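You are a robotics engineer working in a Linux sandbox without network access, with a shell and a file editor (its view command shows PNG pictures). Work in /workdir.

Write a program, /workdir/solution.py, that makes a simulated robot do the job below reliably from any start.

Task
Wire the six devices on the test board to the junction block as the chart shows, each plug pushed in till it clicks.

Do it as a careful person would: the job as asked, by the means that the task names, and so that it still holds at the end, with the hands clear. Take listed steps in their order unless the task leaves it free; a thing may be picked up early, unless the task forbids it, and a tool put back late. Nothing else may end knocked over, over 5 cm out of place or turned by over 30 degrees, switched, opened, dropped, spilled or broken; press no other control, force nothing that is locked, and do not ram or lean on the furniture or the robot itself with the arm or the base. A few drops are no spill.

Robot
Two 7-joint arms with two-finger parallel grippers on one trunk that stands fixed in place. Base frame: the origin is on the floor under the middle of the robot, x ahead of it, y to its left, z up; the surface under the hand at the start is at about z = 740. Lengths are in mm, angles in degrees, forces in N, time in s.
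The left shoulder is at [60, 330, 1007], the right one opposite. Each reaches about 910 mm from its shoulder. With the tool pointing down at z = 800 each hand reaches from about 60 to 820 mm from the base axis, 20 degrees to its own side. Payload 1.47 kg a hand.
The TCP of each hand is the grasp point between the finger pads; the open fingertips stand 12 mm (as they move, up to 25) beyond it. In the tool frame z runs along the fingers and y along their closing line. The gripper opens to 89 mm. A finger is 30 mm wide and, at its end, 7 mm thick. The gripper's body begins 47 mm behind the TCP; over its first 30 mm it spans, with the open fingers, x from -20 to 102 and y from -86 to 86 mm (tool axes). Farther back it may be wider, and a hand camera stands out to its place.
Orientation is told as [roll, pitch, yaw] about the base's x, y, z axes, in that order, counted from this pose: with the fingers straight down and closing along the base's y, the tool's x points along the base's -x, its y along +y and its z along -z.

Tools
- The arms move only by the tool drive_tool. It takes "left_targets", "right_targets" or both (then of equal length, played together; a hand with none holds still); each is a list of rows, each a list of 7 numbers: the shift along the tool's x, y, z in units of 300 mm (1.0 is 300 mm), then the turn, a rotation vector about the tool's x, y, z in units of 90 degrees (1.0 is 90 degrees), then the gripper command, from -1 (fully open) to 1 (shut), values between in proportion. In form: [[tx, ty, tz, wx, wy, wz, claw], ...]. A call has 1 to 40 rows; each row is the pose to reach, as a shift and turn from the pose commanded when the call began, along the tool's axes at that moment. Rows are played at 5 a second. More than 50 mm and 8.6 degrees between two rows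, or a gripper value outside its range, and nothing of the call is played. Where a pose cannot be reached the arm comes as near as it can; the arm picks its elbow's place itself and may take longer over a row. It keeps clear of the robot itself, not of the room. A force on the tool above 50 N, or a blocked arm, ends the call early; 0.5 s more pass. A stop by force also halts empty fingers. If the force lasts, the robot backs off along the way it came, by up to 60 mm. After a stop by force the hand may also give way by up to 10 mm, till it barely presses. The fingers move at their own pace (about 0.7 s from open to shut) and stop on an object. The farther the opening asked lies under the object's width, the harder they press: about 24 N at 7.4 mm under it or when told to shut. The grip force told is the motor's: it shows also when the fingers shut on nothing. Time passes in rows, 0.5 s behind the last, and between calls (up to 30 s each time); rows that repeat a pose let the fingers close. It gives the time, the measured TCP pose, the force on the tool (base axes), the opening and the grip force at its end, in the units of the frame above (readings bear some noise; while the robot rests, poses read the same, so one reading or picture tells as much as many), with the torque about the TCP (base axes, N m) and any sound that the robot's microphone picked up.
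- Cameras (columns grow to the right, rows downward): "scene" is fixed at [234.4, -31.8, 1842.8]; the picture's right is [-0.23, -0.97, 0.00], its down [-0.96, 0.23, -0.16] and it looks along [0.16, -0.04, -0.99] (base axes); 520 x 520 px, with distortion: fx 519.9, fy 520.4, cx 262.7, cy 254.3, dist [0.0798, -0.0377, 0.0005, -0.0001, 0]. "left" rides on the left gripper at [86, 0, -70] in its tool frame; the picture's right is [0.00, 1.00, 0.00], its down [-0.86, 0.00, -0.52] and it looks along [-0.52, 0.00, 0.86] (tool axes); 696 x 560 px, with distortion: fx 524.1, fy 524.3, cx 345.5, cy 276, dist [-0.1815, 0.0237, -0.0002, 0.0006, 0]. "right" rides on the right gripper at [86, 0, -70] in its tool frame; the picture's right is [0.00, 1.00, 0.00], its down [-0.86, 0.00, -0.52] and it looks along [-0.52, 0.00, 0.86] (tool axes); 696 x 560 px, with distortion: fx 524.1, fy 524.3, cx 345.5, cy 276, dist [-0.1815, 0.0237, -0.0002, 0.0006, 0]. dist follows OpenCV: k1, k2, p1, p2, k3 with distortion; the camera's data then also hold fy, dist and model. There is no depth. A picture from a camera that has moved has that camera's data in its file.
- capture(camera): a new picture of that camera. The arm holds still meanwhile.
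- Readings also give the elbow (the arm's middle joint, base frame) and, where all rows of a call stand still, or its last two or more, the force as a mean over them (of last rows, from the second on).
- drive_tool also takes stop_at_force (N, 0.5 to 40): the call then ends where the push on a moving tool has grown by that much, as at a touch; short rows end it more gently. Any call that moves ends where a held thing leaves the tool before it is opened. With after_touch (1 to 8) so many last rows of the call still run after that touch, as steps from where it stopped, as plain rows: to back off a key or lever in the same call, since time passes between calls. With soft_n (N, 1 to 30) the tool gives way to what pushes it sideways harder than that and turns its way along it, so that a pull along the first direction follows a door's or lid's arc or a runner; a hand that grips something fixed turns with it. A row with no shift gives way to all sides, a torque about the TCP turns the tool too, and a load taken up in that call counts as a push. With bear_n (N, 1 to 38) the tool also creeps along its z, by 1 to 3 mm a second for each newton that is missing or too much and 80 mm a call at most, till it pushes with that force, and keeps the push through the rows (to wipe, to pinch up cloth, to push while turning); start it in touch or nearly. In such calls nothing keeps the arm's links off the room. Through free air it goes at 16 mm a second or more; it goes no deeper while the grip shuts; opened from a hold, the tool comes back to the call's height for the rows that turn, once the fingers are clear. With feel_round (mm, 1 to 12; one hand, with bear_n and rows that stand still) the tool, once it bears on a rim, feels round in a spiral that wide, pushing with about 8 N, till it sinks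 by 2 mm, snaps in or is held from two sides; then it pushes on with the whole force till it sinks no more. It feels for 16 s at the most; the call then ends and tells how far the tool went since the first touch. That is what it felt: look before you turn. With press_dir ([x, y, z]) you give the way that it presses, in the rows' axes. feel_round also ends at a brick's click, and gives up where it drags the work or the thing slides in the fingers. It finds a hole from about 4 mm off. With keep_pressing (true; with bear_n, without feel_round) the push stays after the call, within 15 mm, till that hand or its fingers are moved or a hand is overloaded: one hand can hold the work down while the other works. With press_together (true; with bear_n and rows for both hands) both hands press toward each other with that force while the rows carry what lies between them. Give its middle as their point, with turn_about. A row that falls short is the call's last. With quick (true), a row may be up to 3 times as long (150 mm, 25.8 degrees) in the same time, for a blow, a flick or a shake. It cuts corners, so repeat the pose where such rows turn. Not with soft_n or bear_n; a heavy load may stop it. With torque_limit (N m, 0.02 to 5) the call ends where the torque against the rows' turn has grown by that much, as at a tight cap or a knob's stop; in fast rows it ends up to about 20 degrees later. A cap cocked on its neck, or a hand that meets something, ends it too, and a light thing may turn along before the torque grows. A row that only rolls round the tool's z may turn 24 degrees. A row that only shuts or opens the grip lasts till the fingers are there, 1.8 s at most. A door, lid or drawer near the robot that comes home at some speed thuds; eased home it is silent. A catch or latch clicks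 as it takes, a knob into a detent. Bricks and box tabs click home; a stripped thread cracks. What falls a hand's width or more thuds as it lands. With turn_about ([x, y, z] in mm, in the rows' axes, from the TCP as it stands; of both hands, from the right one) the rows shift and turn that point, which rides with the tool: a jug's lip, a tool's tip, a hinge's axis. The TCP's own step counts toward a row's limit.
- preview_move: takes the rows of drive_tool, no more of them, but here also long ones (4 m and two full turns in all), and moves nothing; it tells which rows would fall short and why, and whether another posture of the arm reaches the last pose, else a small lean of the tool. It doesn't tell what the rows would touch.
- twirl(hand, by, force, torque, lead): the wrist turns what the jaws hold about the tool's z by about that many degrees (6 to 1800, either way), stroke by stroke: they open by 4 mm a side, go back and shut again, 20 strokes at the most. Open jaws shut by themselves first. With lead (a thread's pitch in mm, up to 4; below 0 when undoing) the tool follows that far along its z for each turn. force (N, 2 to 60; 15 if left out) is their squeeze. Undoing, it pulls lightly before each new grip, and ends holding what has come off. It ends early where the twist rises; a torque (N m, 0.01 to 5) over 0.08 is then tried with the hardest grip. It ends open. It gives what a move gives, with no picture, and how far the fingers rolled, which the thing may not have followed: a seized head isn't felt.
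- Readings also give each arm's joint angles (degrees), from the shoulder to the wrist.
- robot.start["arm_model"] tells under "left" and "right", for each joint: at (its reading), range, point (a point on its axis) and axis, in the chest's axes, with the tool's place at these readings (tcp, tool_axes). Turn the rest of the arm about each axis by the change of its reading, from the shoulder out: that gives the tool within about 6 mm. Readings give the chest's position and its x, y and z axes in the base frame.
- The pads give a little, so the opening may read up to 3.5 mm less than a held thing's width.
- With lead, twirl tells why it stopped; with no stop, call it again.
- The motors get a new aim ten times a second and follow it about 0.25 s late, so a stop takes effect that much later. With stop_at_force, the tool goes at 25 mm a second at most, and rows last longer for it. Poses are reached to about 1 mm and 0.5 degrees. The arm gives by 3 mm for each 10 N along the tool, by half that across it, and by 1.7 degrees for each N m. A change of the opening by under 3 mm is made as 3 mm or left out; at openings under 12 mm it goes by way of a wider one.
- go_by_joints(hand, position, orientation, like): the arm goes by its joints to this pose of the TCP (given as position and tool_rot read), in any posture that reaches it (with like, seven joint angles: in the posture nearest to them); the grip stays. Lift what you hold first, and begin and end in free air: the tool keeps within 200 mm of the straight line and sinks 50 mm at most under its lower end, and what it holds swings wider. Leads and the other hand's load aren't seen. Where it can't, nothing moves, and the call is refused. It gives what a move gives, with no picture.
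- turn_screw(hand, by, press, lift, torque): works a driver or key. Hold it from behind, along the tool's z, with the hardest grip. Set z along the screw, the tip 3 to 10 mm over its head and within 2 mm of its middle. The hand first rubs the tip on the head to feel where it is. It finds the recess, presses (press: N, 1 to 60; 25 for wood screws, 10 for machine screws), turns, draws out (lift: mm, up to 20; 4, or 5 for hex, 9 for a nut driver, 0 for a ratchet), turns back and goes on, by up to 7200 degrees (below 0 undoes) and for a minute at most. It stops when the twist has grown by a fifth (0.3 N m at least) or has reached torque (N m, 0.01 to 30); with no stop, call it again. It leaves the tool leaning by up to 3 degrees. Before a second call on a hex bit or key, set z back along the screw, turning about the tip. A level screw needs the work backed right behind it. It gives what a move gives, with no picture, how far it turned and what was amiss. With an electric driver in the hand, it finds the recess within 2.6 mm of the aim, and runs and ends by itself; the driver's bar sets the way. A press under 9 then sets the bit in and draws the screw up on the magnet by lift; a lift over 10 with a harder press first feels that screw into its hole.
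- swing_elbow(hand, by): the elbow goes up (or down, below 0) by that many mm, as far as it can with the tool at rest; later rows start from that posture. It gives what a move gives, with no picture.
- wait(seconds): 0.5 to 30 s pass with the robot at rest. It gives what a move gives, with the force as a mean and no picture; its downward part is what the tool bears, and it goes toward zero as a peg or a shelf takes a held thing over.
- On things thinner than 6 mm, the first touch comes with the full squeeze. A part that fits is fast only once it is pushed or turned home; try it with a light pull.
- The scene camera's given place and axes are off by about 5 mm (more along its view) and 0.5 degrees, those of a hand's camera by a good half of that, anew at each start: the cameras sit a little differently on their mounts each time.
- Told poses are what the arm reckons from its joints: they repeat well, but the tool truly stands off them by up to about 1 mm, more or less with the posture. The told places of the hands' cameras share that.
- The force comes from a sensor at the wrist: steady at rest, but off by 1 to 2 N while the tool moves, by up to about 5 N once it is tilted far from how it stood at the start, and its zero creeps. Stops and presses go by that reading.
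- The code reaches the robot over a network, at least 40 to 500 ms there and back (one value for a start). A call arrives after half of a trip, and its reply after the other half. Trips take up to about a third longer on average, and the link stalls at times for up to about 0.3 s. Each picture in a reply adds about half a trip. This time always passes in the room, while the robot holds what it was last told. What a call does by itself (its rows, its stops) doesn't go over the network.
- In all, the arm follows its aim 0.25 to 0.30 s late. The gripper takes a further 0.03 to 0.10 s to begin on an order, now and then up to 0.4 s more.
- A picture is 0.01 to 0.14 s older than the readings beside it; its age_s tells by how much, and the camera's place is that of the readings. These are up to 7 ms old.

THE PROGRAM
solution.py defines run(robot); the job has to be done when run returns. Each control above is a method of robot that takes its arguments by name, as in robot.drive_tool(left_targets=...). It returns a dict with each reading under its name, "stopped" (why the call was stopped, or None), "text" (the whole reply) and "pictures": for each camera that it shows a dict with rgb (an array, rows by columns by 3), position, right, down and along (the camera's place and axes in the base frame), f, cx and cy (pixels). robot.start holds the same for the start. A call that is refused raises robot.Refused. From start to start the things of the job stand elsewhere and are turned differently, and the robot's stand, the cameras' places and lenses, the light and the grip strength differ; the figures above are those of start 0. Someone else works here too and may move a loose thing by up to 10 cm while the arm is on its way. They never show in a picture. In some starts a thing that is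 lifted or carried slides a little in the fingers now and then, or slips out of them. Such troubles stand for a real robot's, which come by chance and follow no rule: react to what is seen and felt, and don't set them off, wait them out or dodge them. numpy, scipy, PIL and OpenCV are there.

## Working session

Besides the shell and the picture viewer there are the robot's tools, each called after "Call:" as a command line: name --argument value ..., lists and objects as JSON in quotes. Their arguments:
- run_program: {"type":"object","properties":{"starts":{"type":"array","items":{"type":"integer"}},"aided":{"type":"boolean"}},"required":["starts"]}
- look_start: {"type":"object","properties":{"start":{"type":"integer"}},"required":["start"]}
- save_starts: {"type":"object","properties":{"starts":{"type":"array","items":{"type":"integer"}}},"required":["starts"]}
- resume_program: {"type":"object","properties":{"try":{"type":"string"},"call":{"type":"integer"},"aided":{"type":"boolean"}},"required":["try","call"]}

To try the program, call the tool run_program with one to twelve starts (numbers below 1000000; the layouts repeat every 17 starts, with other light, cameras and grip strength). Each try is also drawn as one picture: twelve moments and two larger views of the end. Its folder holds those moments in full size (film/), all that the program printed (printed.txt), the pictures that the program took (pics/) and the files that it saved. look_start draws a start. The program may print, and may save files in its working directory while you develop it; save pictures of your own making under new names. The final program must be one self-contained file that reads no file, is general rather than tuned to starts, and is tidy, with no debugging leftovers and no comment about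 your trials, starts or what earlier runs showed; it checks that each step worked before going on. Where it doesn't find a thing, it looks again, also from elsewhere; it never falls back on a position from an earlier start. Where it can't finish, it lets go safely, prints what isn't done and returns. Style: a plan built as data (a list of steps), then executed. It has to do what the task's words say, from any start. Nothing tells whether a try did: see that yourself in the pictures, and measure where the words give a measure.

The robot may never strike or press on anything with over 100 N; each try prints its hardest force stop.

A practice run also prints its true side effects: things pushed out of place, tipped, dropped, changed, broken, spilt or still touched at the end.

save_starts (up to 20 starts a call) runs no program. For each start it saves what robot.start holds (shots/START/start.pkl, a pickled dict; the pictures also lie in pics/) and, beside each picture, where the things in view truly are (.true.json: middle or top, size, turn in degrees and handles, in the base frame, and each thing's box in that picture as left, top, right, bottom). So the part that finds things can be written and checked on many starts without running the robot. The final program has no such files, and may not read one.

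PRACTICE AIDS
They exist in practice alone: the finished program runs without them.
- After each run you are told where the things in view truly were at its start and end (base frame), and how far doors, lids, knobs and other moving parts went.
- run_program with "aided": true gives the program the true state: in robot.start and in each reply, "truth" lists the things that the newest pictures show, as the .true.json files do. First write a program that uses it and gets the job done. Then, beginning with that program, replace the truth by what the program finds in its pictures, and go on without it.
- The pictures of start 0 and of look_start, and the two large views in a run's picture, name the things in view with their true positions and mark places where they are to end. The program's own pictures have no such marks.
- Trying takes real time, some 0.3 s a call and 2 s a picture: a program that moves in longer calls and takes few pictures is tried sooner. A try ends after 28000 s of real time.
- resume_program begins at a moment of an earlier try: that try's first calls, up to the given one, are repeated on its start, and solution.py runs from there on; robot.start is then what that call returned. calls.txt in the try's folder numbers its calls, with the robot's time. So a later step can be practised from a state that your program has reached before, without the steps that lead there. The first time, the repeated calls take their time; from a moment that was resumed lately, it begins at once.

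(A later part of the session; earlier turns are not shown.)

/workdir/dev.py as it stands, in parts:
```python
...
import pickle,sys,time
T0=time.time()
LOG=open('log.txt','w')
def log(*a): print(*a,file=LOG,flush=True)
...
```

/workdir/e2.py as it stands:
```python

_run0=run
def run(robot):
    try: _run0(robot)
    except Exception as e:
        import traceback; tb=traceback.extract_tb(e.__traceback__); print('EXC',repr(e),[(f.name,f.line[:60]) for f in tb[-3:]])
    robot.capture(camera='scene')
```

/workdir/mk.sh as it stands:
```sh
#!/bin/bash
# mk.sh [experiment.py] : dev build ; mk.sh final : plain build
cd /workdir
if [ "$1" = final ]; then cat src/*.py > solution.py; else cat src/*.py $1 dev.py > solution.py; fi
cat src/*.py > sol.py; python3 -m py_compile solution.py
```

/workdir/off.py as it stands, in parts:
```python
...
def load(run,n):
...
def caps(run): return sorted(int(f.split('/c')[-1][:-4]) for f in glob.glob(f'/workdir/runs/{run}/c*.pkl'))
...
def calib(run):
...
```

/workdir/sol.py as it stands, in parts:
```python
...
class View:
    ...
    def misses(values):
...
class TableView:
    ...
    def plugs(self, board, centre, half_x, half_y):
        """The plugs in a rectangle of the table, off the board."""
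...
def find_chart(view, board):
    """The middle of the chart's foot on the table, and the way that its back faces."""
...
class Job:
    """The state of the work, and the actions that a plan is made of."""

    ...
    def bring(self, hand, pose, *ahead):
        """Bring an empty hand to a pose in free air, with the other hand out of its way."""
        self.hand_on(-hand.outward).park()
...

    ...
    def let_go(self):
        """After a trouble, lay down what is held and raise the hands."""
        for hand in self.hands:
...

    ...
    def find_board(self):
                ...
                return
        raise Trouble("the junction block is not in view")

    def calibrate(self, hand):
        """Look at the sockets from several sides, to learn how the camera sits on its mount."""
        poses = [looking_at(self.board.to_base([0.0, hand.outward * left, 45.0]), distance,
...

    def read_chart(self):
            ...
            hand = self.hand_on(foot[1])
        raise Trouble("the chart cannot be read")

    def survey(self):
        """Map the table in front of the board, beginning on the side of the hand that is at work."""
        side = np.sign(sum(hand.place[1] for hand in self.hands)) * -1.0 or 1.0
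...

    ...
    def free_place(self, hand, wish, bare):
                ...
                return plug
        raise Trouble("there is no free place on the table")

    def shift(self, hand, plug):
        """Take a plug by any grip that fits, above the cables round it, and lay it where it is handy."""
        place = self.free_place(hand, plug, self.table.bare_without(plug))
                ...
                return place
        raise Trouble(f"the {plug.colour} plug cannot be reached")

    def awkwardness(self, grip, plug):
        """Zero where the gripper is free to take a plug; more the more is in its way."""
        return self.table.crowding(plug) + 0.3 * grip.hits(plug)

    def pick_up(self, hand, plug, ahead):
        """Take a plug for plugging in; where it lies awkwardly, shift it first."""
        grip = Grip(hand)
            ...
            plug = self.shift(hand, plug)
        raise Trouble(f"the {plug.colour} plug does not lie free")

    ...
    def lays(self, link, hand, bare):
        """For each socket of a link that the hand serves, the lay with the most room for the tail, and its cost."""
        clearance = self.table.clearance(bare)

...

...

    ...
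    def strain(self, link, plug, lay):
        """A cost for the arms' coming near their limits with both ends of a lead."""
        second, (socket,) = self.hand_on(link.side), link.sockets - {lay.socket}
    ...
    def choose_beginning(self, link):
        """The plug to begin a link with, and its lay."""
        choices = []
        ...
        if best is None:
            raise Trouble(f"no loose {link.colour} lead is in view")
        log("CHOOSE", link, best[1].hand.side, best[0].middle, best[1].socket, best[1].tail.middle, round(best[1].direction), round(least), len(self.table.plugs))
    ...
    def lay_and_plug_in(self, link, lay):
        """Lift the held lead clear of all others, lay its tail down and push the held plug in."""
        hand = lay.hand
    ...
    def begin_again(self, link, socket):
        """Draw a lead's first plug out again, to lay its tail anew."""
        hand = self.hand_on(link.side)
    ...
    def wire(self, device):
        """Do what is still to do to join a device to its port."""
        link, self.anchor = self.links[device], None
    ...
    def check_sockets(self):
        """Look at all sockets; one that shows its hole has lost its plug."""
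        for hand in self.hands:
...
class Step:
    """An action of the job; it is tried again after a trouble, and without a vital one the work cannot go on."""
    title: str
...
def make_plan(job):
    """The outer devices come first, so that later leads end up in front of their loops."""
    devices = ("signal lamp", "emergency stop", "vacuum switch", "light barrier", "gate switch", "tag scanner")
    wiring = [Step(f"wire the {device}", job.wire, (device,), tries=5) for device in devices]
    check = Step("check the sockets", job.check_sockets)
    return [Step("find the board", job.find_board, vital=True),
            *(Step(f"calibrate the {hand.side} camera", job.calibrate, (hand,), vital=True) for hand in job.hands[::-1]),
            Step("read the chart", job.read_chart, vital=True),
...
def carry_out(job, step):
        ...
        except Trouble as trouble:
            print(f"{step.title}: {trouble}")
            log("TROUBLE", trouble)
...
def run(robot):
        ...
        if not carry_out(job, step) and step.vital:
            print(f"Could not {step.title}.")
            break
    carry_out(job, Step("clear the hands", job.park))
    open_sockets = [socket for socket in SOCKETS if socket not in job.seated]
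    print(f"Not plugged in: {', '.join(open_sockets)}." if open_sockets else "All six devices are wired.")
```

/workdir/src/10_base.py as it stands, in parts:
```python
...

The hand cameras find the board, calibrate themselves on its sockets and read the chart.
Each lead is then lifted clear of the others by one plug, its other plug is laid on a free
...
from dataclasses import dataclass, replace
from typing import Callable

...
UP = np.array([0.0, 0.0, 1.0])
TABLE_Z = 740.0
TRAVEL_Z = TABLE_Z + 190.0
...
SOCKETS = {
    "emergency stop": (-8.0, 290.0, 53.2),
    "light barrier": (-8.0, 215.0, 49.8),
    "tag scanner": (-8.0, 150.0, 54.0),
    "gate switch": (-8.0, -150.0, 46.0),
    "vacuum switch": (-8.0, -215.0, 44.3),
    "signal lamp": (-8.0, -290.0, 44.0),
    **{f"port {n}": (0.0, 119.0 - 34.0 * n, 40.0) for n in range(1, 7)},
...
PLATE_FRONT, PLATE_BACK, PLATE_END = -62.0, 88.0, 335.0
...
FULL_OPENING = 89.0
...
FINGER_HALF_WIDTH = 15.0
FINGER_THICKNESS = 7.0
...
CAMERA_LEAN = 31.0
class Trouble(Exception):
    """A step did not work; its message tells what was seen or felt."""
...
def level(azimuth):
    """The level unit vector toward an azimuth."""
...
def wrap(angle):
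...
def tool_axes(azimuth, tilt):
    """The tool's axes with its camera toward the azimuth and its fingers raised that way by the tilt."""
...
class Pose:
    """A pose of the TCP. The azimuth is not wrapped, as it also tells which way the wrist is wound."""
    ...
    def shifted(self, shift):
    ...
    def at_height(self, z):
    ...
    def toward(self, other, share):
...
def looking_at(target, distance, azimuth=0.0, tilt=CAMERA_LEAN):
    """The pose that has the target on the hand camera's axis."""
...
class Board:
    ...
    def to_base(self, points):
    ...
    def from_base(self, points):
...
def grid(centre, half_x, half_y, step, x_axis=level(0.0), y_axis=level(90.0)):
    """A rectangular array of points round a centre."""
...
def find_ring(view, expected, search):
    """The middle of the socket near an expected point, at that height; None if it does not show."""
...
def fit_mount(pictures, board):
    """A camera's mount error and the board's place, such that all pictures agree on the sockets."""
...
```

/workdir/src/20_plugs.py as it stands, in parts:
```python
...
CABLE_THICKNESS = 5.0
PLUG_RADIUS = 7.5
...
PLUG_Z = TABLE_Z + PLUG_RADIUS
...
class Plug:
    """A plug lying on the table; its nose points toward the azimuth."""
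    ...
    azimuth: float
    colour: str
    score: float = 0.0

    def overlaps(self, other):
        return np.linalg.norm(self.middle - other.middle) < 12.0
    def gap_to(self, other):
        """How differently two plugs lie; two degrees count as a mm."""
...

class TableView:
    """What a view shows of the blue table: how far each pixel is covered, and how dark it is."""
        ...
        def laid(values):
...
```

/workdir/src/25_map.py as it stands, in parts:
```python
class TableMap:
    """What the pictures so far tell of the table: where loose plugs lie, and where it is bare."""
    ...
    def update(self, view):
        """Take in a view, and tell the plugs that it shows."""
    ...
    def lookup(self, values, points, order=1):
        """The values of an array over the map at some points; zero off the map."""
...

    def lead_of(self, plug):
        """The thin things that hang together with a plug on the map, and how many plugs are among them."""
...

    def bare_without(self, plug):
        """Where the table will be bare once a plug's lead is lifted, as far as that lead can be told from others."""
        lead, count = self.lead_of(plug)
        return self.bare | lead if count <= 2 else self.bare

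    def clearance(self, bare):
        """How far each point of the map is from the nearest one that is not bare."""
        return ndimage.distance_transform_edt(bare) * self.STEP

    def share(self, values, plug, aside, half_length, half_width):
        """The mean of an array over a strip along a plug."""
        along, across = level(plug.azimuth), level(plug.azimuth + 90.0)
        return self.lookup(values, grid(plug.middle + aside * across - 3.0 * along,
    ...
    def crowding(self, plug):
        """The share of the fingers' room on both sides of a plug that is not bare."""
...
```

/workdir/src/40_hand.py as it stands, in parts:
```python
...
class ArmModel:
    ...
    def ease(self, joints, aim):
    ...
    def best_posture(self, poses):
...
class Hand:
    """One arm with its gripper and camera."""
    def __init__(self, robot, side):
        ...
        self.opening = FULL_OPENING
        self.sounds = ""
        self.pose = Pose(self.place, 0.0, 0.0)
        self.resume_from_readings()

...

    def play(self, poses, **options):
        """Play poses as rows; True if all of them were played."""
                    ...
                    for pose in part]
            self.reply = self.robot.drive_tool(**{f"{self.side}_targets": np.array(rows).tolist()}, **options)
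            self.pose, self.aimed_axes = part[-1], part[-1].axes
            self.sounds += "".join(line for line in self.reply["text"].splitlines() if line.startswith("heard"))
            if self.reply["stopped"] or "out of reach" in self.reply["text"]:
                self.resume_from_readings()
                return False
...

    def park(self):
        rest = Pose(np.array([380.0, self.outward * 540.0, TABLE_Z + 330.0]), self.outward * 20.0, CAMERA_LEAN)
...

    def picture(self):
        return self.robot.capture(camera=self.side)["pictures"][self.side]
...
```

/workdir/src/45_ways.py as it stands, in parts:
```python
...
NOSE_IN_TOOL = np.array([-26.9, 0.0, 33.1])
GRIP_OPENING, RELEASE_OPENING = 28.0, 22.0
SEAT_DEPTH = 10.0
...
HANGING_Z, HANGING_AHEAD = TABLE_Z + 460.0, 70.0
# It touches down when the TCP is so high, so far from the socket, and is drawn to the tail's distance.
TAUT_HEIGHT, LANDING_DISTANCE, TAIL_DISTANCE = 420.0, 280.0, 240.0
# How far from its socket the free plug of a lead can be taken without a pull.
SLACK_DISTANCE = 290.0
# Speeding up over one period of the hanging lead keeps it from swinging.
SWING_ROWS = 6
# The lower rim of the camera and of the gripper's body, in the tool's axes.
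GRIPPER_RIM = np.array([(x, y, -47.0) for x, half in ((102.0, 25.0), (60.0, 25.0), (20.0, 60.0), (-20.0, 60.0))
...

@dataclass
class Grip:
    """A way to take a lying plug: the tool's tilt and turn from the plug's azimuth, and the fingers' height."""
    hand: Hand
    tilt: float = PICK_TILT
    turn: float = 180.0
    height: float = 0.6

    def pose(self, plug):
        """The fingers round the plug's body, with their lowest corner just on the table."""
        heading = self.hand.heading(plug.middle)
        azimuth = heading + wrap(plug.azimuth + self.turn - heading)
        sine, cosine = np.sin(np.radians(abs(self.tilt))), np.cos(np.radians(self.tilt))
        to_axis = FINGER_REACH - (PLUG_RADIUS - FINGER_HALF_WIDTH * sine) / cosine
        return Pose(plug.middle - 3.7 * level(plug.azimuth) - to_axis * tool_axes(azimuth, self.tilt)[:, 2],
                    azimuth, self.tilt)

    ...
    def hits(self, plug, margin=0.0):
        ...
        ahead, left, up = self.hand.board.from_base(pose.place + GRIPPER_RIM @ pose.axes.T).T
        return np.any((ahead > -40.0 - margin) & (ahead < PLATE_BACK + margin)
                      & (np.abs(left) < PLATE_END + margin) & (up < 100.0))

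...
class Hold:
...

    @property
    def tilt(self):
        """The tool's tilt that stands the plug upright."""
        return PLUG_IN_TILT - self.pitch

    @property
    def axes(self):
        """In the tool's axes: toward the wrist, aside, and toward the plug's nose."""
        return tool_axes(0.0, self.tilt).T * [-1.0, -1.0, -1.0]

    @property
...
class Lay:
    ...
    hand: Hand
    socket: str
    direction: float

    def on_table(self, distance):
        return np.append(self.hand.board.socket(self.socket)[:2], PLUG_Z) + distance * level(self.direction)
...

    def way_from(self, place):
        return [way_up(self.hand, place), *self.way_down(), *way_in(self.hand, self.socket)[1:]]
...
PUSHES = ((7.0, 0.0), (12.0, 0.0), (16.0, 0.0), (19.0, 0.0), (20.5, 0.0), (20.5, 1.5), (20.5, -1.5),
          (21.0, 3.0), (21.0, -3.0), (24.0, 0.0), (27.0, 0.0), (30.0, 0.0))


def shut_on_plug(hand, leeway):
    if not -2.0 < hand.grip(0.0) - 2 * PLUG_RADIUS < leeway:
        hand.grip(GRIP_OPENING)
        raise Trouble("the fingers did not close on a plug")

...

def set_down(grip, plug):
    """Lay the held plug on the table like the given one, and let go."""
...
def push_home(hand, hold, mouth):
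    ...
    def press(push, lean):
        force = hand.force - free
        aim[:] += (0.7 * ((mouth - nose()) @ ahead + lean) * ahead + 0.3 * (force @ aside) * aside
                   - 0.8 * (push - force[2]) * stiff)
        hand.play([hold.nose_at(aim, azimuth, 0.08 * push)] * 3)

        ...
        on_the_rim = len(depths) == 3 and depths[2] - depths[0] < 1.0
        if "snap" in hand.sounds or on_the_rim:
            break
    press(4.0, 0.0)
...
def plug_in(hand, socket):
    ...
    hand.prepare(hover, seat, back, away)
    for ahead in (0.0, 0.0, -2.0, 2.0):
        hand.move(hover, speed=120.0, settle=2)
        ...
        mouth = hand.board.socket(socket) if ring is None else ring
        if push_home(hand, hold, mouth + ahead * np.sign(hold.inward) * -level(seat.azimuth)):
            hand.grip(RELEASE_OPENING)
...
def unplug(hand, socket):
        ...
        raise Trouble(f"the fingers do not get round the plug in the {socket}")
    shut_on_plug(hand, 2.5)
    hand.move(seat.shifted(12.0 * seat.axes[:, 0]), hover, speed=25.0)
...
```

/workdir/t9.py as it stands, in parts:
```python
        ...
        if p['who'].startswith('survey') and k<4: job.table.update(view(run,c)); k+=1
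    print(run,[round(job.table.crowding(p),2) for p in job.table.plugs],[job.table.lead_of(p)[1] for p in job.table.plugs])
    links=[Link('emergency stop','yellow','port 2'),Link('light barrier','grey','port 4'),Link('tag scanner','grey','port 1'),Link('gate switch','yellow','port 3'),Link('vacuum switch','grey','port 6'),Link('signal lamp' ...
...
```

```bash
cd /workdir; cp -r src tmp/src_0500; python3 - <<'E'
import re
def sub(f,a,b):
    s=open(f).read(); assert s.count(a)==1,(f,a,s.count(a)); open(f,'w').write(s.replace(a,b))
def between(f,a,b,new):
    s=open(f).read(); i=s.index(a); j=s.index(b,i) if b else len(s); open(f,'w').write(s[:i]+new+s[j:])

# ---- plugs
f='src/20_plugs.py'
sub(f,'''class TableView:''','''@dataclass
class Part:
    """A part to take a plug by: how far along the plug the fingers come down, its width, and their opening."""
    along: float
    width: float
    opening: float


BODY, NOSE, BOOT = Part(-3.7, 15.0, 28.0), Part(33.0, 9.0, 18.0), Part(-33.0, 6.0, 16.0)


class TableView:''')
open(f,'a').write('''

def identify(expected, seen, others):
    """The seen plug that is the expected one, rather than one of the others, which may have been nudged."""
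    unknown = 60.0
    costs = [[(plug.gap_to(expected) + abs(wrap(plug.azimuth - expected.azimuth)) / 2) / 3,
              *(plug.gap_to(other) for other in others), *[unknown] * len(seen)] for plug in seen]
    pairs = zip(*linear_sum_assignment(np.reshape(costs, (len(seen), 1 + len(others) + len(seen)))))
    return next((seen[row] for row, column in pairs if column == 0), None)
''')

# ---- map
f='src/25_map.py'
between(f,'    def lead_of','    def clearance','''    def bare_without(self, plug):
        """Where the table will be bare once a plug's lead is lifted, as far as that lead can be told from others."""
        wide = ndimage.binary_dilation(ndimage.binary_opening(~self.bare, np.ones((17, 17))), iterations=2)
        leads, _ = ndimage.label(ndimage.binary_dilation(~self.bare & ~wide), np.ones((3, 3)))
        own, *others = (self.lookup(leads, one.middle[None], 0)[0] for one in (plug, *self.plugs))
        return self.bare | (leads == own) if own > 0 and others.count(own) <= 2 else self.bare

    def bulky(self):
        """Where things lie that are thicker than a cable."""
        return ndimage.binary_dilation(ndimage.binary_opening(~self.bare, np.ones((5, 5))), None, 5, ~self.bare)

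''')
between(f,'    def share',None,'''    def crowding(self, plug, part, taken):
        """The share of the fingers' room on both sides of a plug's part that is taken."""
        along, across = level(plug.azimuth), level(plug.azimuth + 90.0)
        strips = [grid(plug.middle + part.along * along + side * (part.opening + FINGER_THICKNESS) / 2 * across,
                       FINGER_HALF_WIDTH + 3.0, 4.0, 2.0, along, across) for side in (-1.0, 1.0)]
        return self.lookup(taken, np.array(strips)).mean()

    def forget(self, plug):
        """Take a plug's lead off the map, as it is lifted."""
        self.bare = self.bare_without(plug)
        self.plugs = [other for other in self.plugs if other is not plug]
''')

# ---- hand
f='src/40_hand.py'
sub(f,'''            self.reply = self.robot.drive_tool(**{f"{self.side}_targets": np.array(rows).tolist()}, **options)
''','''            try:
                self.reply = self.robot.drive_tool(**{f"{self.side}_targets": np.array(rows).tolist()}, **options)
            except self.robot.Refused as refusal:
                raise Trouble(f"a move of the {self.side} hand was refused ({refusal})") from refusal
''')
sub(f,'''    def play(self, poses''','''    def reaches(self, poses):
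        return self.arm.best_posture(poses)[1] > 5.0

    def play(self, poses''')
between(f,'    def park(self)','    def picture','''    @property
    def parked(self):
        return np.linalg.norm(self.place - self.rest.place) < 20.0

    def park(self):
        if not self.parked:
            self.rise()
            self.swing_to(self.rest)

''')
sub(f,'''        self.sounds = ""
''','''        self.sounds = ""
        self.rest = Pose(np.array([380.0, self.outward * 540.0, TABLE_Z + 330.0]), self.outward * 20.0, CAMERA_LEAN)
''')

# ---- ways
f='src/45_ways.py'
sub(f,'GRIP_OPENING, RELEASE_OPENING = 28.0, 22.0','RELEASE_OPENING = 22.0')
sub(f,'''# It touches down when the TCP is so high, so far from the socket, and is drawn to the tail's distance.
TAUT_HEIGHT, LANDING_DISTANCE, TAIL_DISTANCE = 420.0, 280.0, 240.0
''','''# It is lowered onto the table at one distance from the socket, and drawn to the other.
LANDING_DISTANCE, TAIL_DISTANCE = 280.0, 235.0
''')
sub(f,'''SLACK_DISTANCE = 290.0
''','''SLACK_DISTANCE = 290.0
# How far from its shoulder a hand picks things up with ease.
EASY_REACH = 680.0
''')
sub(f,'''    """A way to take a lying plug: the tool's tilt and turn from the plug's azimuth, and the fingers' height."""
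    hand: Hand
''','''    """A way to take a lying plug: the tool's tilt and turn from the plug's azimuth, and the fingers' height."""
    hand: Hand
    part: Part = field(default_factory=lambda: BODY)
''')
sub(f,'''round the plug's body, with''','''round the plug, with''')
sub(f,'''        return Pose(plug.middle - 3.7 * level(plug.azimuth) - to_axis * tool_axes(azimuth, self.tilt)[:, 2],
                    azimuth, self.tilt)''','''        spot = plug.middle + self.part.along * level(plug.azimuth)
        return Pose(spot - to_axis * tool_axes(azimuth, self.tilt)[:, 2], azimuth, self.tilt)''')
sub(f,'''        return np.any((ahead > -40.0 - margin) & (ahead < PLATE_BACK + margin)
                      & (np.abs(left) < PLATE_END + margin) & (up < 100.0))''','''        return np.any((ahead > np.where(up < 62.0, -40.0, -24.0) - margin) & (ahead < PLATE_BACK + margin)
                      & (np.abs(left) < PLATE_END + margin) & (up < 110.0))''')
between(f,'    def on_table','    def way_from','''    def on_table(self, distance, turn=0.0):
        foot = np.append(self.hand.board.socket(self.socket)[:2], PLUG_Z)
        return foot + distance * level(self.direction + self.hand.outward * turn)

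    @property
    def tail(self):
        """How the second plug comes to lie; the bend of its cable turns it a little."""
        return Plug(self.on_table(TAIL_DISTANCE, -5.0), self.direction + self.hand.outward * 19.0, self.colour)

    def way_down(self):
        """Poses that land the hanging plug and then draw it toward the socket, so that the cable stays straight."""
        approach = way_in(self.hand, self.socket)[0]
        over = hanging_over(self.on_table(LANDING_DISTANCE), approach.azimuth)
        return [over, *(over.toward(approach, share).at_height(TABLE_Z + height)
                        for share, height in ((0.05, 420.0), (0.15, 340.0))), approach]

''')
sub(f,'''    socket: str
    direction: float
''','''    colour: str
    socket: str
    direction: float
''')
between(f,'def shut_on_plug','def set_down','''def shut_on(hand, part):
    if not part.width - 2.5 < hand.grip(0.0) < BODY.width + 2.6:
        hand.grip(part.opening)
        raise Trouble("the fingers did not close on a plug")


def take(grip, plug, lift):
    """Feel for the table beside a plug, shut the fingers and lift it."""
    hand, pose = grip.hand, grip.pose(plug)
    hand.move(grip.way(plug)[0], pose.shifted(22.0 * UP), opening=grip.part.opening)
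    if not hand.touch(pose.shifted(-4.0 * UP)) or hand.place[2] > pose.place[2] + grip.height + 2.0:
        raise Trouble("the fingers did not come down on the table")
    hand.play([hand.pose.at_height(max(hand.pose.place[2] + 0.6, pose.place[2] + grip.height - 1.0))])
    shut_on(hand, grip.part)
    hand.move(pose.shifted(lift * UP))


''')
sub(f,'''    hand.grip(GRIP_OPENING)
    hand.rise()''','''    hand.grip(grip.part.opening)
    hand.rise()''')
sub(f,'''        aim[:] += (0.7 * ((mouth - nose()) @ ahead + lean) * ahead + 0.3 * (force @ aside) * aside
                   - 0.8 * (push - force[2]) * stiff)
''','''        aim[:] += (np.clip(0.7 * ((mouth - nose()) @ ahead + lean), -4.0, 4.0) * ahead
                   + np.clip(0.3 * (force @ aside), -2.0, 2.0) * aside
                   + np.clip(0.8 * (force[2] - push), -5.0, 20.0) * stiff)
''')
sub(f,'''        if "snap" in hand.sounds or on_the_rim:
''','''        if "snap" in hand.sounds or on_the_rim or depths[-1] > SEAT_DEPTH + 1.5:
''')
sub(f,'''    for ahead in (0.0, 0.0, -2.0, 2.0):''','''    for offset in AIM_OFFSETS:''')
sub(f,'''mouth + ahead * np.sign(hold.inward) * -level(seat.azimuth)):''','''mouth + hand.board.axes @ offset):''')
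sub(f,'''(24.0, 0.0), (27.0, 0.0), (30.0, 0.0))
''','''(24.0, 0.0), (27.0, 0.0), (30.0, 0.0))
# Where it is aimed in the tries, from the middle of the socket as seen.
AIM_OFFSETS = np.array([(0.0, 0.0, 0.0), (0.0, 0.0, 0.0), (-1.7, 0.0, 0.0), (1.7, 0.0, 0.0),
                        (0.0, 1.7, 0.0), (0.0, -1.7, 0.0)])
''')
sub(f,'    shut_on_plug(hand, 2.5)','    shut_on(hand, BODY)')
sub(f,'''field(default_factory=lambda: BODY)''','BODY')
sub('src/20_plugs.py','''@dataclass
class Part:''','''@dataclass(frozen=True)
class Part:''')
E
cat > src/50_job.py <<'E'


# ---------------------------------------------------------------- the work

@dataclass
class LooseEnd:
    """The second plug of a lead: the socket of the first, how it lies or should lie, and the tries left at it."""
    anchor: str
    plug: Plug
    tries: int = 3


class Job:
    """The state of the work, and the actions that a plan is made of."""

    def __init__(self, robot):
        self.hands = [Hand(robot, side) for side in ("left", "right")]
        self.board = self.table = self.loose_end = None
        self.links = {}
        self.seated = set()
        self.tried_plugs, self.tried_lays, self.tried_parts = [], [], []

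    def hand_on(self, side):
        return self.hands[0 if side > 0.0 else 1]

    def other(self, hand):
        return self.hand_on(-hand.outward)

    def bring(self, hand, pose, *ahead):
        """Bring an empty hand to a pose in free air, with the other hand out of its way."""
        self.other(hand).park()
        hand.rise()
        hand.swing_to(pose.at_height(max(pose.place[2], TRAVEL_Z)), pose, *ahead)
        if pose.place[2] < TRAVEL_Z or hand.opening < FULL_OPENING:
            hand.move(pose, opening=FULL_OPENING, settle=0 if hand.opening == FULL_OPENING else 3)

    def make_ready(self, hand, way):
        """Have a hand at work, in a posture for a way."""
        if hand.parked or not self.other(hand).parked:
            self.bring(hand, *way)
        else:
            hand.prepare(*way)

    def park(self):
        for hand in self.hands:
            hand.park()

    def let_go(self):
        """After a trouble, lay down what is held and raise the hands."""
        for hand in self.hands:
            if hand.holds:
                with suppress(Trouble):
                    hand.rise()
                    spot = self.board.to_base([-200.0, self.board.from_base(hand.place)[1], PLUG_RADIUS])
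                    wish = self.loose_end.plug if self.loose_end else Plug(spot, hand.outward * -160.0, "")
                    self.lay_down(Grip(hand), self.free_place(hand, wish, self.table.bare))
            if hand.opening == 0.0:
                hand.grip(BODY.opening)
            with suppress(Trouble):
                hand.rise()

    # ------------------------------------------------------------ getting to know the place

    def find_board(self):
        for y in (-1.0, -200.0, 200.0):
            hand = self.hand_on(y)
            self.bring(hand, looking_at(np.array([560.0, y, TABLE_Z]), 420.0))
            self.board = find_board([hand.look()])
            if self.board:
                return
        raise Trouble("the junction block is not in view")

    def calibrate(self, hand):
        """Look at the sockets from several sides, to learn how the camera sits on its mount."""
        poses = [looking_at(self.board.to_base([0.0, hand.outward * left, 45.0]), distance,
                            hand.outward * azimuth, tilt)
                 for left, distance, azimuth, tilt in ((60, 240, -65, 20), (160, 240, 65, 20),
                                                       (220, 230, 20, 31), (110, 210, 20, 60))]
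        self.bring(hand, *poses)
        pictures = [hand.picture()]
        for pose in poses[1:]:
            hand.move(pose)
            pictures.append(hand.picture())
        hand.mount_error, hand.board = fit_mount(pictures, self.board)
        self.board, self.table = hand.board, TableMap(hand.board)

    def read_chart(self):
        foot, facing, hand = self.board.to_base([PLATE_BACK + 70.0, 0.0, 0.0]), 0.0, self.hands[0]
        for distance in (460.0, 460.0, 520.0, 420.0):
            self.bring(hand, looking_at(foot + 20.0 * UP, distance, facing / 2, 68.0))
            view = hand.look()
            with suppress(Trouble):
                foot, facing = find_chart(view, self.board)
                self.links = {link.device: link for link in read_chart(view, foot, facing)}
                return
            hand = self.hand_on(foot[1])
        raise Trouble("the chart cannot be read")

    def survey(self):
        """Map the table in front of the board, beginning on the side of the hand that is at work."""
        side = -1.0 if self.hands[0].parked else 1.0
        for ahead, left in ((-170, 420), (-200, 140), (-200, -140), (-170, -420)):
            hand = self.hand_on(side * left)
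            self.bring(hand, looking_at(self.board.to_base([ahead, side * left, 0.0]), 440.0, 0.0, 20.0))
            self.table.update(hand.look())

    # ------------------------------------------------------------ picking up

    def look_for(self, hand, plug, ahead):
        """Find a plug where it lay or was laid, and see it from close by."""
        others = [other for other in self.table.plugs if other is not plug and other.colour == plug.colour]
        close = True
        for turn in (40.0, -40.0, 0.0, 0.0):
            for looker in (hand, self.other(hand)):
                pose = (Grip(looker).close_look(plug) if close else
                        looking_at(plug.middle, 400.0, looker.heading(plug.middle) + looker.outward * turn, 20.0))
                if looker.reaches([pose]):
                    break
            self.bring(looker, pose, *(ahead if looker is hand and hand.reaches([pose, *ahead]) else ()))
            seen = [other for other in self.table.update(looker.look()) if other.colour == plug.colour]
            found = identify(plug, seen, others)
            log("FOUND", close, found and ((found.middle - plug.middle).round()[:2], round(wrap(found.azimuth - plug.azimuth)), 'crowd', round(self.table.crowding(found, BODY, ~self.table.bare), 2), 'hits', Grip(hand).hits(found)))
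            if found and close and np.linalg.norm(found.middle - plug.middle) < 60.0:
                return found
            plug, close = found or plug, found is not None
        self.loose_end = None
        raise Trouble(f"the {plug.colour} plug is not where it should be")

    def free_place(self, hand, wish, bare):
        """A place near the wished one where a plug lies free, and where a hand can pick it up."""
        spots = grid(wish.middle, 150, 200, 10.0).reshape(-1, 3)
        fit = (self.board.from_base(spots)[:, 0] < -120.0) & (np.linalg.norm(spots - hand.arm.shoulder, axis=1) < EASY_REACH)
        if self.loose_end:
            fit &= np.linalg.norm(spots - self.board.socket(self.loose_end.anchor), axis=1) < SLACK_DISTANCE
        spots, choices, clearance = spots[fit], [], self.table.clearance(bare)
        for turn in (0.0, -25.0, 25.0, -50.0, 50.0, -90.0, 90.0, -140.0, 140.0):
            azimuth = wish.azimuth + turn
            room = np.min([self.table.lookup(clearance, spots + along * level(azimuth))
                           for along in (-35.0, 0.0, 25.0)], axis=0)
            costs = 0.08 * np.linalg.norm(spots - wish.middle, axis=1) + 0.25 * abs(turn) - np.minimum(room, 40.0)
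            choices += [(cost, replace(wish, middle=spot, azimuth=azimuth)) for cost, spot in zip(costs, spots)]
        grip = Grip(hand)
        for _, plug in sorted(choices, key=lambda choice: choice[0]):
            if not grip.hits(plug, 28.0) and abs(grip.pose(plug).azimuth - hand.heading(plug.middle)) < 172.0:
                return plug
        raise Trouble("there is no free place on the table")

    def lay_down(self, grip, place):
        if self.loose_end:
            self.loose_end.plug = place
        set_down(grip, place)

    def shift(self, hand, plug):
        """Take a plug by any grip that fits, above the cables round it, and lay it where it is handy."""
        place, bulky = self.free_place(hand, plug, self.table.bare_without(plug)), self.table.bulky()

        def cost(part):
            failures = sum(part == old_part and plug.overlaps(old) for old_part, old in self.tried_parts)
            return self.table.crowding(plug, part, bulky) + 0.03 * (part != BODY) + 0.3 * failures

        for part in sorted((BODY, NOSE, BOOT), key=cost):
            for mover, tilt, turn in product((hand, self.other(hand)), (0.0, 20.0), (180.0, 0.0)):
                grip = Grip(mover, part, tilt, turn, CABLE_THICKNESS)
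                way = [*grip.way(plug), *grip.way(place)]
                if not grip.hits(plug) and abs(way[0].azimuth - way[-1].azimuth) < 180.0 and mover.reaches(way):
                    log("SHIFT", mover.side, plug.middle[:2], round(plug.azimuth), place.middle[:2], round(place.azimuth), part.along, tilt, turn, [round(cost(p), 2) for p in (BODY, NOSE, BOOT)])
                    self.tried_parts.append((part, plug))
                    self.make_ready(mover, way)
                    take(grip, plug, 50.0)
                    self.table.forget(plug)
                    self.lay_down(grip, place)
                    return place
        raise Trouble(f"the {plug.colour} plug cannot be reached")

    def awkwardness(self, grip, plug):
        """Zero where the gripper is free to take a plug; more the more is in its way."""
        return self.table.crowding(plug, BODY, ~self.table.bare) + 0.3 * grip.hits(plug)

    def pick_up(self, hand, plug, ahead):
        """Take a plug for plugging in; where it lies awkwardly, shift it first."""
        grip = Grip(hand)
        for _ in range(4):
            plug = self.look_for(hand, plug, grip.way(plug) + ahead)
            if self.loose_end:
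                self.loose_end.plug = plug
            failed = any(part is None and plug.overlaps(old) for part, old in self.tried_parts)
            if self.awkwardness(grip, plug) < 0.03 and not failed and hand.reaches(grip.way(plug)):
                self.tried_parts.append((None, plug))
                self.make_ready(hand, grip.way(plug) + ahead)
                take(grip, plug, 100.0)
                self.tried_parts.clear()
                self.table.forget(plug)
                return
            plug = self.shift(hand, plug)
        raise Trouble(f"the {plug.colour} plug does not lie free")

    # ------------------------------------------------------------ the first end of a lead

    def lays(self, link, hand, bare):
        """For each socket of a link that the hand serves, the lay with the most room for the tail, and its cost."""
        clearance = self.table.clearance(bare)

        def cost(lay):
            spots = np.array([lay.on_table(distance, -4.0) for distance in (190.0, 215.0, 240.0, 265.0, 290.0)])
            repeats = sum(np.linalg.norm(old.tail.middle - lay.tail.middle) < 50.0 for old in self.tried_lays)
            turned = abs(abs(lay.direction - self.board.yaw) - 142.0)
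            return (15.0 * repeats + 0.4 * turned + 8.0 * Grip(hand).hits(lay.tail)
                    - min(self.table.lookup(clearance, spots).min(), 50.0))

        for socket in (link.port, link.device) if hand.outward == link.side else (link.port,):
            lay = min((Lay(hand, link.colour, socket, self.board.yaw + hand.outward * turn)
                       for turn in range(122, 147, 4)), key=cost)
            yield cost(lay), lay

    def plug_cost(self, link, hand, plug):
        """How ill a plug suits a link and a hand. The lead's bend should curl to the side where the tail is laid."""
        partner = min((other for other in self.table.plugs if other is not plug), key=plug.gap_to, default=plug)
        curl = (partner.middle - plug.middle) @ level(plug.azimuth - 90.0)
        return (150.0 * min(self.awkwardness(Grip(hand), plug), 0.5) + 20.0 * (curl * hand.outward < 0.0)
                - 0.08 * link.side * self.board.from_base(plug.middle)[1]
                + 30.0 * sum(plug.overlaps(old) for old in self.tried_plugs))

    def strain(self, link, plug, lay):
        """A cost for the arms' coming near their limits with both ends of a lead."""
        second, (socket,) = self.hand_on(link.side), link.sockets - {lay.socket}
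        eases = (lay.hand.arm.best_posture(Grip(lay.hand).way(plug) + lay.way_from(plug.middle))[1],
                 second.arm.best_posture(Grip(second).way(lay.tail) + way_in(second, socket))[1])
        return 3.0 * np.clip(12.0 - np.array(eases), 0.0, 30.0).sum()

    def choose_beginning(self, link):
        """The plug to begin a link with, and its lay."""
        choices = []
        for plug in self.table.plugs:
            if plug.colour == link.colour:
                bare = self.table.bare_without(plug)
                choices += [(cost + self.plug_cost(link, hand, plug), plug, lay)
                            for hand in self.hands for cost, lay in self.lays(link, hand, bare)]
        least, best = np.inf, None
        for cost, plug, lay in sorted(choices, key=lambda choice: choice[0]):
            if cost < least and (cost := cost + self.strain(link, plug, lay)) < least:
                least, best = cost, (plug, lay)
        if best is None:
            raise Trouble(f"no loose {link.colour} lead is in view")
        log("CHOOSE", link, best[1].hand.side, best[0].middle[:2], best[1].socket, best[1].tail.middle[:2], round(best[1].direction), round(least), len(self.table.plugs))
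        return best

    def lay_and_plug_in(self, lay):
        """Lift the held lead clear of all others, lay its tail down and push the held plug in."""
        hand = lay.hand
        self.tried_lays.append(lay)
        up, *ahead = lay.way_from(hand.place)
        over, *down = lay.way_down()
        hand.move(up, speed=150.0, ramp=SWING_ROWS)
        hand.prepare(*ahead)
        hand.move(over, speed=150.0, ramp=SWING_ROWS)
        hand.move(*down, speed=150.0)
        plug_in(hand, lay.socket)
        self.seated.add(lay.socket)
        self.loose_end = LooseEnd(lay.socket, lay.tail)

    def begin(self, link):
        self.survey()
        plug, lay = self.choose_beginning(link)
        self.tried_plugs.append(plug)
        self.pick_up(lay.hand, plug, lay.way_from(plug.middle))
        self.lay_and_plug_in(lay)

    def begin_again(self, link, socket):
        """Draw a lead's first plug out again, to lay its tail anew."""
        hand = self.hand_on(link.side)
        self.survey()
        _, lay = min(self.lays(link, hand, self.table.bare), key=lambda choice: choice[0])
        log("AGAIN", link, lay.socket, lay.tail.middle[:2], round(lay.direction))
        *_, seat, back, away = way_in(hand, socket)
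        self.bring(hand, away, back, seat, *lay.way_from(seat.place))
        unplug(hand, socket)
        self.seated.remove(socket)
        self.lay_and_plug_in(lay)

    # ------------------------------------------------------------ whole links

    def finish(self, link):
        hand, (socket,) = self.hand_on(link.side), link.sockets - self.seated
        self.loose_end.tries -= 1
        self.pick_up(hand, self.loose_end.plug, way_in(hand, socket))
        plug_in(hand, socket)
        self.seated.add(socket)
        self.loose_end, self.tried_plugs, self.tried_lays = None, [], []

    def wire(self, device):
        """Do what is still to do to join a device to its port."""
        link = self.links[device]
        seated = link.sockets & self.seated
        if seated == link.sockets:
            return
        if not (self.loose_end and self.loose_end.anchor in seated and self.loose_end.tries > 0):
            self.loose_end = None
            if seated:
                self.begin_again(link, *seated)
            else:
                self.begin(link)
        self.finish(link)

    def check_sockets(self):
        """Look at all sockets; one that shows its hole has lost its plug."""
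        for hand in self.hands:
            self.bring(hand, looking_at(self.board.to_base([0.0, hand.outward * 150.0, 45.0]), 400.0, 0.0, 50.0))
            view = hand.look()
            empty = {socket for socket in self.seated if SOCKETS[socket][1] * hand.outward > 0.0
                     and find_ring(view, hand.board.socket(socket), 2.0) is not None}
            log("EMPTY", empty)
            self.seated -= empty


# ---------------------------------------------------------------- the plan

@dataclass
class Step:
    """An action of the job; it is tried again after a trouble, and without a vital one the work cannot go on."""
    title: str
    action: Callable
    arguments: tuple = ()
    tries: int = 3
    vital: bool = False


def make_plan(job):
    """The outer devices come first, so that later leads end up in front of their loops."""
    devices = ("signal lamp", "emergency stop", "vacuum switch", "gate switch", "light barrier", "tag scanner")
    wiring = [Step(f"wire the {device}", job.wire, (device,), tries=6) for device in devices]
    check = Step("check the sockets", job.check_sockets)
    return [Step("find the board", job.find_board, vital=True),
            *(Step(f"calibrate the {hand.side} camera", job.calibrate, (hand,), vital=True) for hand in job.hands[::-1]),
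            Step("read the chart", job.read_chart, vital=True),
            *wiring, check, *wiring, check]


def carry_out(job, step):
    for _ in range(step.tries):
        try:
            step.action(*step.arguments)
            return True
        except Trouble as trouble:
            print(f"{step.title}: {trouble}")
            log("TROUBLE", trouble)
            job.let_go()
    return False


def run(robot):
    job = Job(robot)
    for step in make_plan(job):
        if not carry_out(job, step) and step.vital:
            print(f"Could not {step.title}.")
            break
    carry_out(job, Step("clear the hands", job.park))
    open_sockets = [socket for socket in SOCKETS if socket not in job.seated]
    print(f"Not plugged in: {', '.join(open_sockets)}." if open_sockets else "All six devices are wired.")
E
sed -i 's/^from typing import Callable/from itertools import product\nfrom typing import Callable/' src/10_base.py
grep -n "GRIP_OPENING\|TAUT_\|lead_of\|\.share(" src/*.py
python3 - <<'E'
s=open('/workdir/dev.py').read()
if 'CAP' not in s:
    s=s.replace("            s.n+=1\n","            s.n+=1\n            if s.last['t']>CAP and not(name=='capture' and kw['camera']=='scene'): raise RuntimeError('time cap')\n").replace("T0=time.time()","T0=time.time(); CAP=1500")
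    open('/workdir/dev.py','w').write(s)
E
./mk.sh e2.py; sed -i 's/,\[job.table.lead_of(p)\[1\] for p in job.table.plugs\]//; s/job.table.crowding(p)/job.table.crowding(p,BODY,~job.table.bare)/' t9.py; python3 t9.py 015_start0 015_start1 | sed -E "s/Link\(device=//; s/colour=[^)]*\)//"
```

```text
015_start0 [np.float32(0.0), np.float32(0.0), np.float32(0.18), np.float32(0.0), np.float32(0.0), np.float32(0.25), np.float32(0.34), np.float32(0.06), np.float32(0.0), np.float32(0.07), np.float32(0.0), np.float32(0.0)]
CHOOSE 'emergency stop',  left [431.68 334.18] port 2 [395.22  61.42] 142 -45 12
    0.6 0.0
CHOOSE 'light barrier',  left [455.64 -89.01] port 4 [384.44 -18.96] 146 -38 12
    0.8 0.0
CHOOSE 'tag scanner',  right [ 483.16 -107.04] port 1 [ 445.98 -266.3 ] -126 -19 12
    0.7 0.0
CHOOSE 'gate switch',  left [414.47 259.81] port 3 [432.3   59.64] 130 30 12
    0.6 0.0
CHOOSE 'vacuum switch',  right [ 384.42 -376.68] vacuum switch [ 387.1  -525.12] -142 -56 12
    0.9 12.36280329766451
CHOOSE 'signal lamp',  right [ 384.42 -376.68] signal lamp [ 387.08 -600.12] -142 -68 12
    0.8 0.0
015_start1 [np.float32(0.0), np.float32(0.0), np.float32(0.0), np.float32(0.0), np.float32(0.0), np.float32(0.0), np.float32(0.0), np.float32(0.0), np.float32(0.0), np.float32(0.0), np.float32(0.0), np.float32(0.27)]
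CHOOSE 'emergency stop',  left [323.05 457.99] port 2 [346.05 211.8 ] 142 -87 12
    0.6 0.0
CHOOSE 'light barrier',  left [293.93 115.77] port 4 [383.2 176.1] 130 -43 12
    0.7 0.0
CHOOSE 'tag scanner',  left [293.93 115.77] port 1 [335.25 233.39] 146 -53 12
    0.7 0.0
CHOOSE 'gate switch',  left [323.05 457.99] port 3 [357.7  189.42] 138 1 12
    0.5 0.0
CHOOSE 'vacuum switch',  right [ 342.87 -182.98] vacuum switch [ 328.48 -362.4 ] -146 -58 12
    0.7 0.0
CHOOSE 'signal lamp',  right [ 342.87 -182.98] signal lamp [ 339.42 -449.76] -142 -52 12
    0.7 12.908202623831222
```

```bash
cd /workdir; cat > ed.py <<'E'
def sub(f,a,b):
    s=open(f).read(); assert s.count(a)==1,(f,a,s.count(a)); open(f,'w').write(s.replace(a,b))
def between(f,a,b,new):
    s=open(f).read(); i=s.index(a); j=s.index(b,i) if b else len(s); open(f,'w').write(s[:i]+new+s[j:])
E
python3 - <<'E'
from ed import *
f='src/50_job.py'
sub(f,"self.tried_plugs, self.tried_lays, self.tried_parts = [], [], []","self.tried_plugs, self.tried_lays, self.missed_takes = [], [], []")
sub(f,'''    def lay_down(self''','''    def misses(self, grip, plug):
        """How often such a grip has failed at a plug."""
        return sum((old.part, old.height) == (grip.part, grip.height) and plug.overlaps(old_plug)
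                   for old, old_plug in self.missed_takes)

    def lift(self, grip, plug, height, ahead):
        self.make_ready(grip.hand, grip.way(plug) + ahead)
        try:
            take(grip, plug, height)
        except Trouble:
            self.missed_takes.append((grip, plug))
            raise
        self.table.forget(plug)

    def lay_down(self''')
between(f,'        def cost(part):','        raise Trouble(f"the {plug.colour} plug cannot','''        def cost(grip):
            return self.table.crowding(plug, grip.part, bulky) + 0.03 * (grip.part != BODY) + 0.3 * self.misses(grip, plug)

        grips = [Grip(mover, part, tilt, turn, CABLE_THICKNESS) for mover, part, tilt, turn
                 in product((hand, self.other(hand)), (BODY, NOSE, BOOT), (0.0, 20.0), (180.0, 0.0))]
        for grip in sorted(grips, key=cost):
            way = grip.way(plug) + grip.way(place)
            if not grip.hits(plug) and abs(way[0].azimuth - way[-1].azimuth) < 180.0 and grip.hand.reaches(way):
                log("SHIFT", grip.hand.side, plug.middle[:2], round(plug.azimuth), place.middle[:2], round(place.azimuth), grip.part.along, grip.tilt, grip.turn, [round(float(cost(g)), 2) for g in grips[:12:4]])
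                self.lift(grip, plug, 50.0, grip.way(place))
                self.lay_down(grip, place)
                return place
''')
between(f,'            failed = any(','            plug = self.shift','''            if self.awkwardness(grip, plug) < 0.03 and not self.misses(grip, plug) and hand.reaches(grip.way(plug)):
                self.lift(grip, plug, 100.0, ahead)
                return
''')
sub(f,"self.loose_end, self.tried_plugs, self.tried_lays = None, [], []","self.loose_end, self.tried_plugs, self.tried_lays, self.missed_takes = None, [], [], []")
E
./mk.sh e2.py
cat > t21.py <<'E'
# dry run with a fake robot to catch plain errors
from off import *; import sol; from sol import *
sol.log=print
class R:
    class Refused(Exception): pass
run='015_start0'; R.start=pickle.load(open('shots/0/start.pkl','rb'))
job=Job(R); m,b=calib(run); job.board=b; job.table=TableMap(b)
for h in job.hands: h.board=b
for c in caps(run):
    p=pickle.load(open(f'runs/{run}/c{c}.pkl','rb'))
    if c<=736 and c>715 and p['cam']!='scene' and not p['who'].startswith('plug_in'): seen=job.table.update(view(run,c))
job.lift=lambda *a:None; job.lay_down=lambda *a:None
import time
for p in job.table.plugs:
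    t=time.time(); job.shift(job.hands[0],p); print(time.time()-t)
print(identify(job.table.plugs[0],job.table.plugs,job.table.plugs[1:]),identify(job.table.plugs[0],[],[]),identify(job.table.plugs[0],job.table.plugs[1:],job.table.plugs[1:]))
E
python3 t21.py
```

```text
Traceback (most recent call last):
  File "/workdir/t21.py", line 15, in <module>
    t=time.time(); job.shift(job.hands[0],p); print(time.time()-t)
                   ~~~~~~~~~^^^^^^^^^^^^^^^^
  File "/workdir/sol.py", line 1226, in shift
    place, bulky = self.free_place(hand, plug, self.table.bare_without(plug)), self.table.bulky()
                   ~~~~~~~~~~~~~~~^^^^^^^^^^^^^^^^^^^^^^^^^^^^^^^^^^^^^^^^^^^
  File "/workdir/sol.py", line 1203, in free_place
    raise Trouble("there is no free place on the table")
sol.Trouble: there is no free place on the table
```

```bash
cd /workdir; python3 - <<'E'
from ed import *
f='src/50_job.py'
between(f,'        spots = grid(wish.middle, 150','        raise Trouble("there is no free','''        spots = grid(self.board.to_base([-220.0, 0.0, PLUG_RADIUS]), 100, 620, 10.0).reshape(-1, 3)
        spots = spots[np.linalg.norm(spots - hand.arm.shoulder, axis=1) < EASY_REACH]
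        if self.loose_end:
            spots = spots[np.linalg.norm(spots - self.board.socket(self.loose_end.anchor), axis=1) < SLACK_DISTANCE]
        grip, choices, clearance = Grip(hand), [], self.table.clearance(bare)
        for turn in (0.0, -25.0, 25.0, -50.0, 50.0, -90.0, 90.0, -140.0, 140.0):
            azimuth = wish.azimuth + turn
            room = np.min([self.table.lookup(clearance, spots + along * level(azimuth))
                           for along in (-35.0, 0.0, 25.0)], axis=0)
            costs = 0.08 * np.linalg.norm(spots - wish.middle, axis=1) + 0.25 * abs(turn) - np.minimum(room, 40.0)
            choices += [(cost, spot, azimuth) for cost, spot in zip(costs, spots)]
        for _, spot, azimuth in sorted(choices, key=lambda choice: choice[0]):
            plug = Plug(spot, azimuth, wish.colour)
            if not grip.hits(plug, 28.0) and abs(grip.pose(plug).azimuth - hand.heading(spot)) < 165.0:
                return plug
''')
E
./mk.sh e2.py; sed -i 's/t=time.time(); job.shift(job.hands\[0\],p); print(time.time()-t)/t=time.time(); job.shift(job.hands[0 if p.middle[1]>-300 else 1],p); print(time.time()-t)/' t21.py; python3 t21.py
```

```text
SHIFT right [ 445.48 -535.12] -150 [ 387.04 -559.84] -150 -3.7 0.0 180.0 [0.0, 0.05, 0.05]
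0.1091001033782959
SHIFT left [312.28 -72.95] 155 [347.04 -69.84] 155 -33.0 0.0 180.0 [0.4, 0.49, 0.2]
0.09012818336486816
SHIFT left [323.01 -79.11] -33 [357.04 -79.84] -33 33.0 0.0 180.0 [0.35, 0.19, 0.35]
0.10182857513427734
Plug(middle=array([ 445.48, -535.12,  747.5 ]), azimuth=np.float64(-149.81079811360155), colour='grey', score=np.float32(0.9441061)) None None
```

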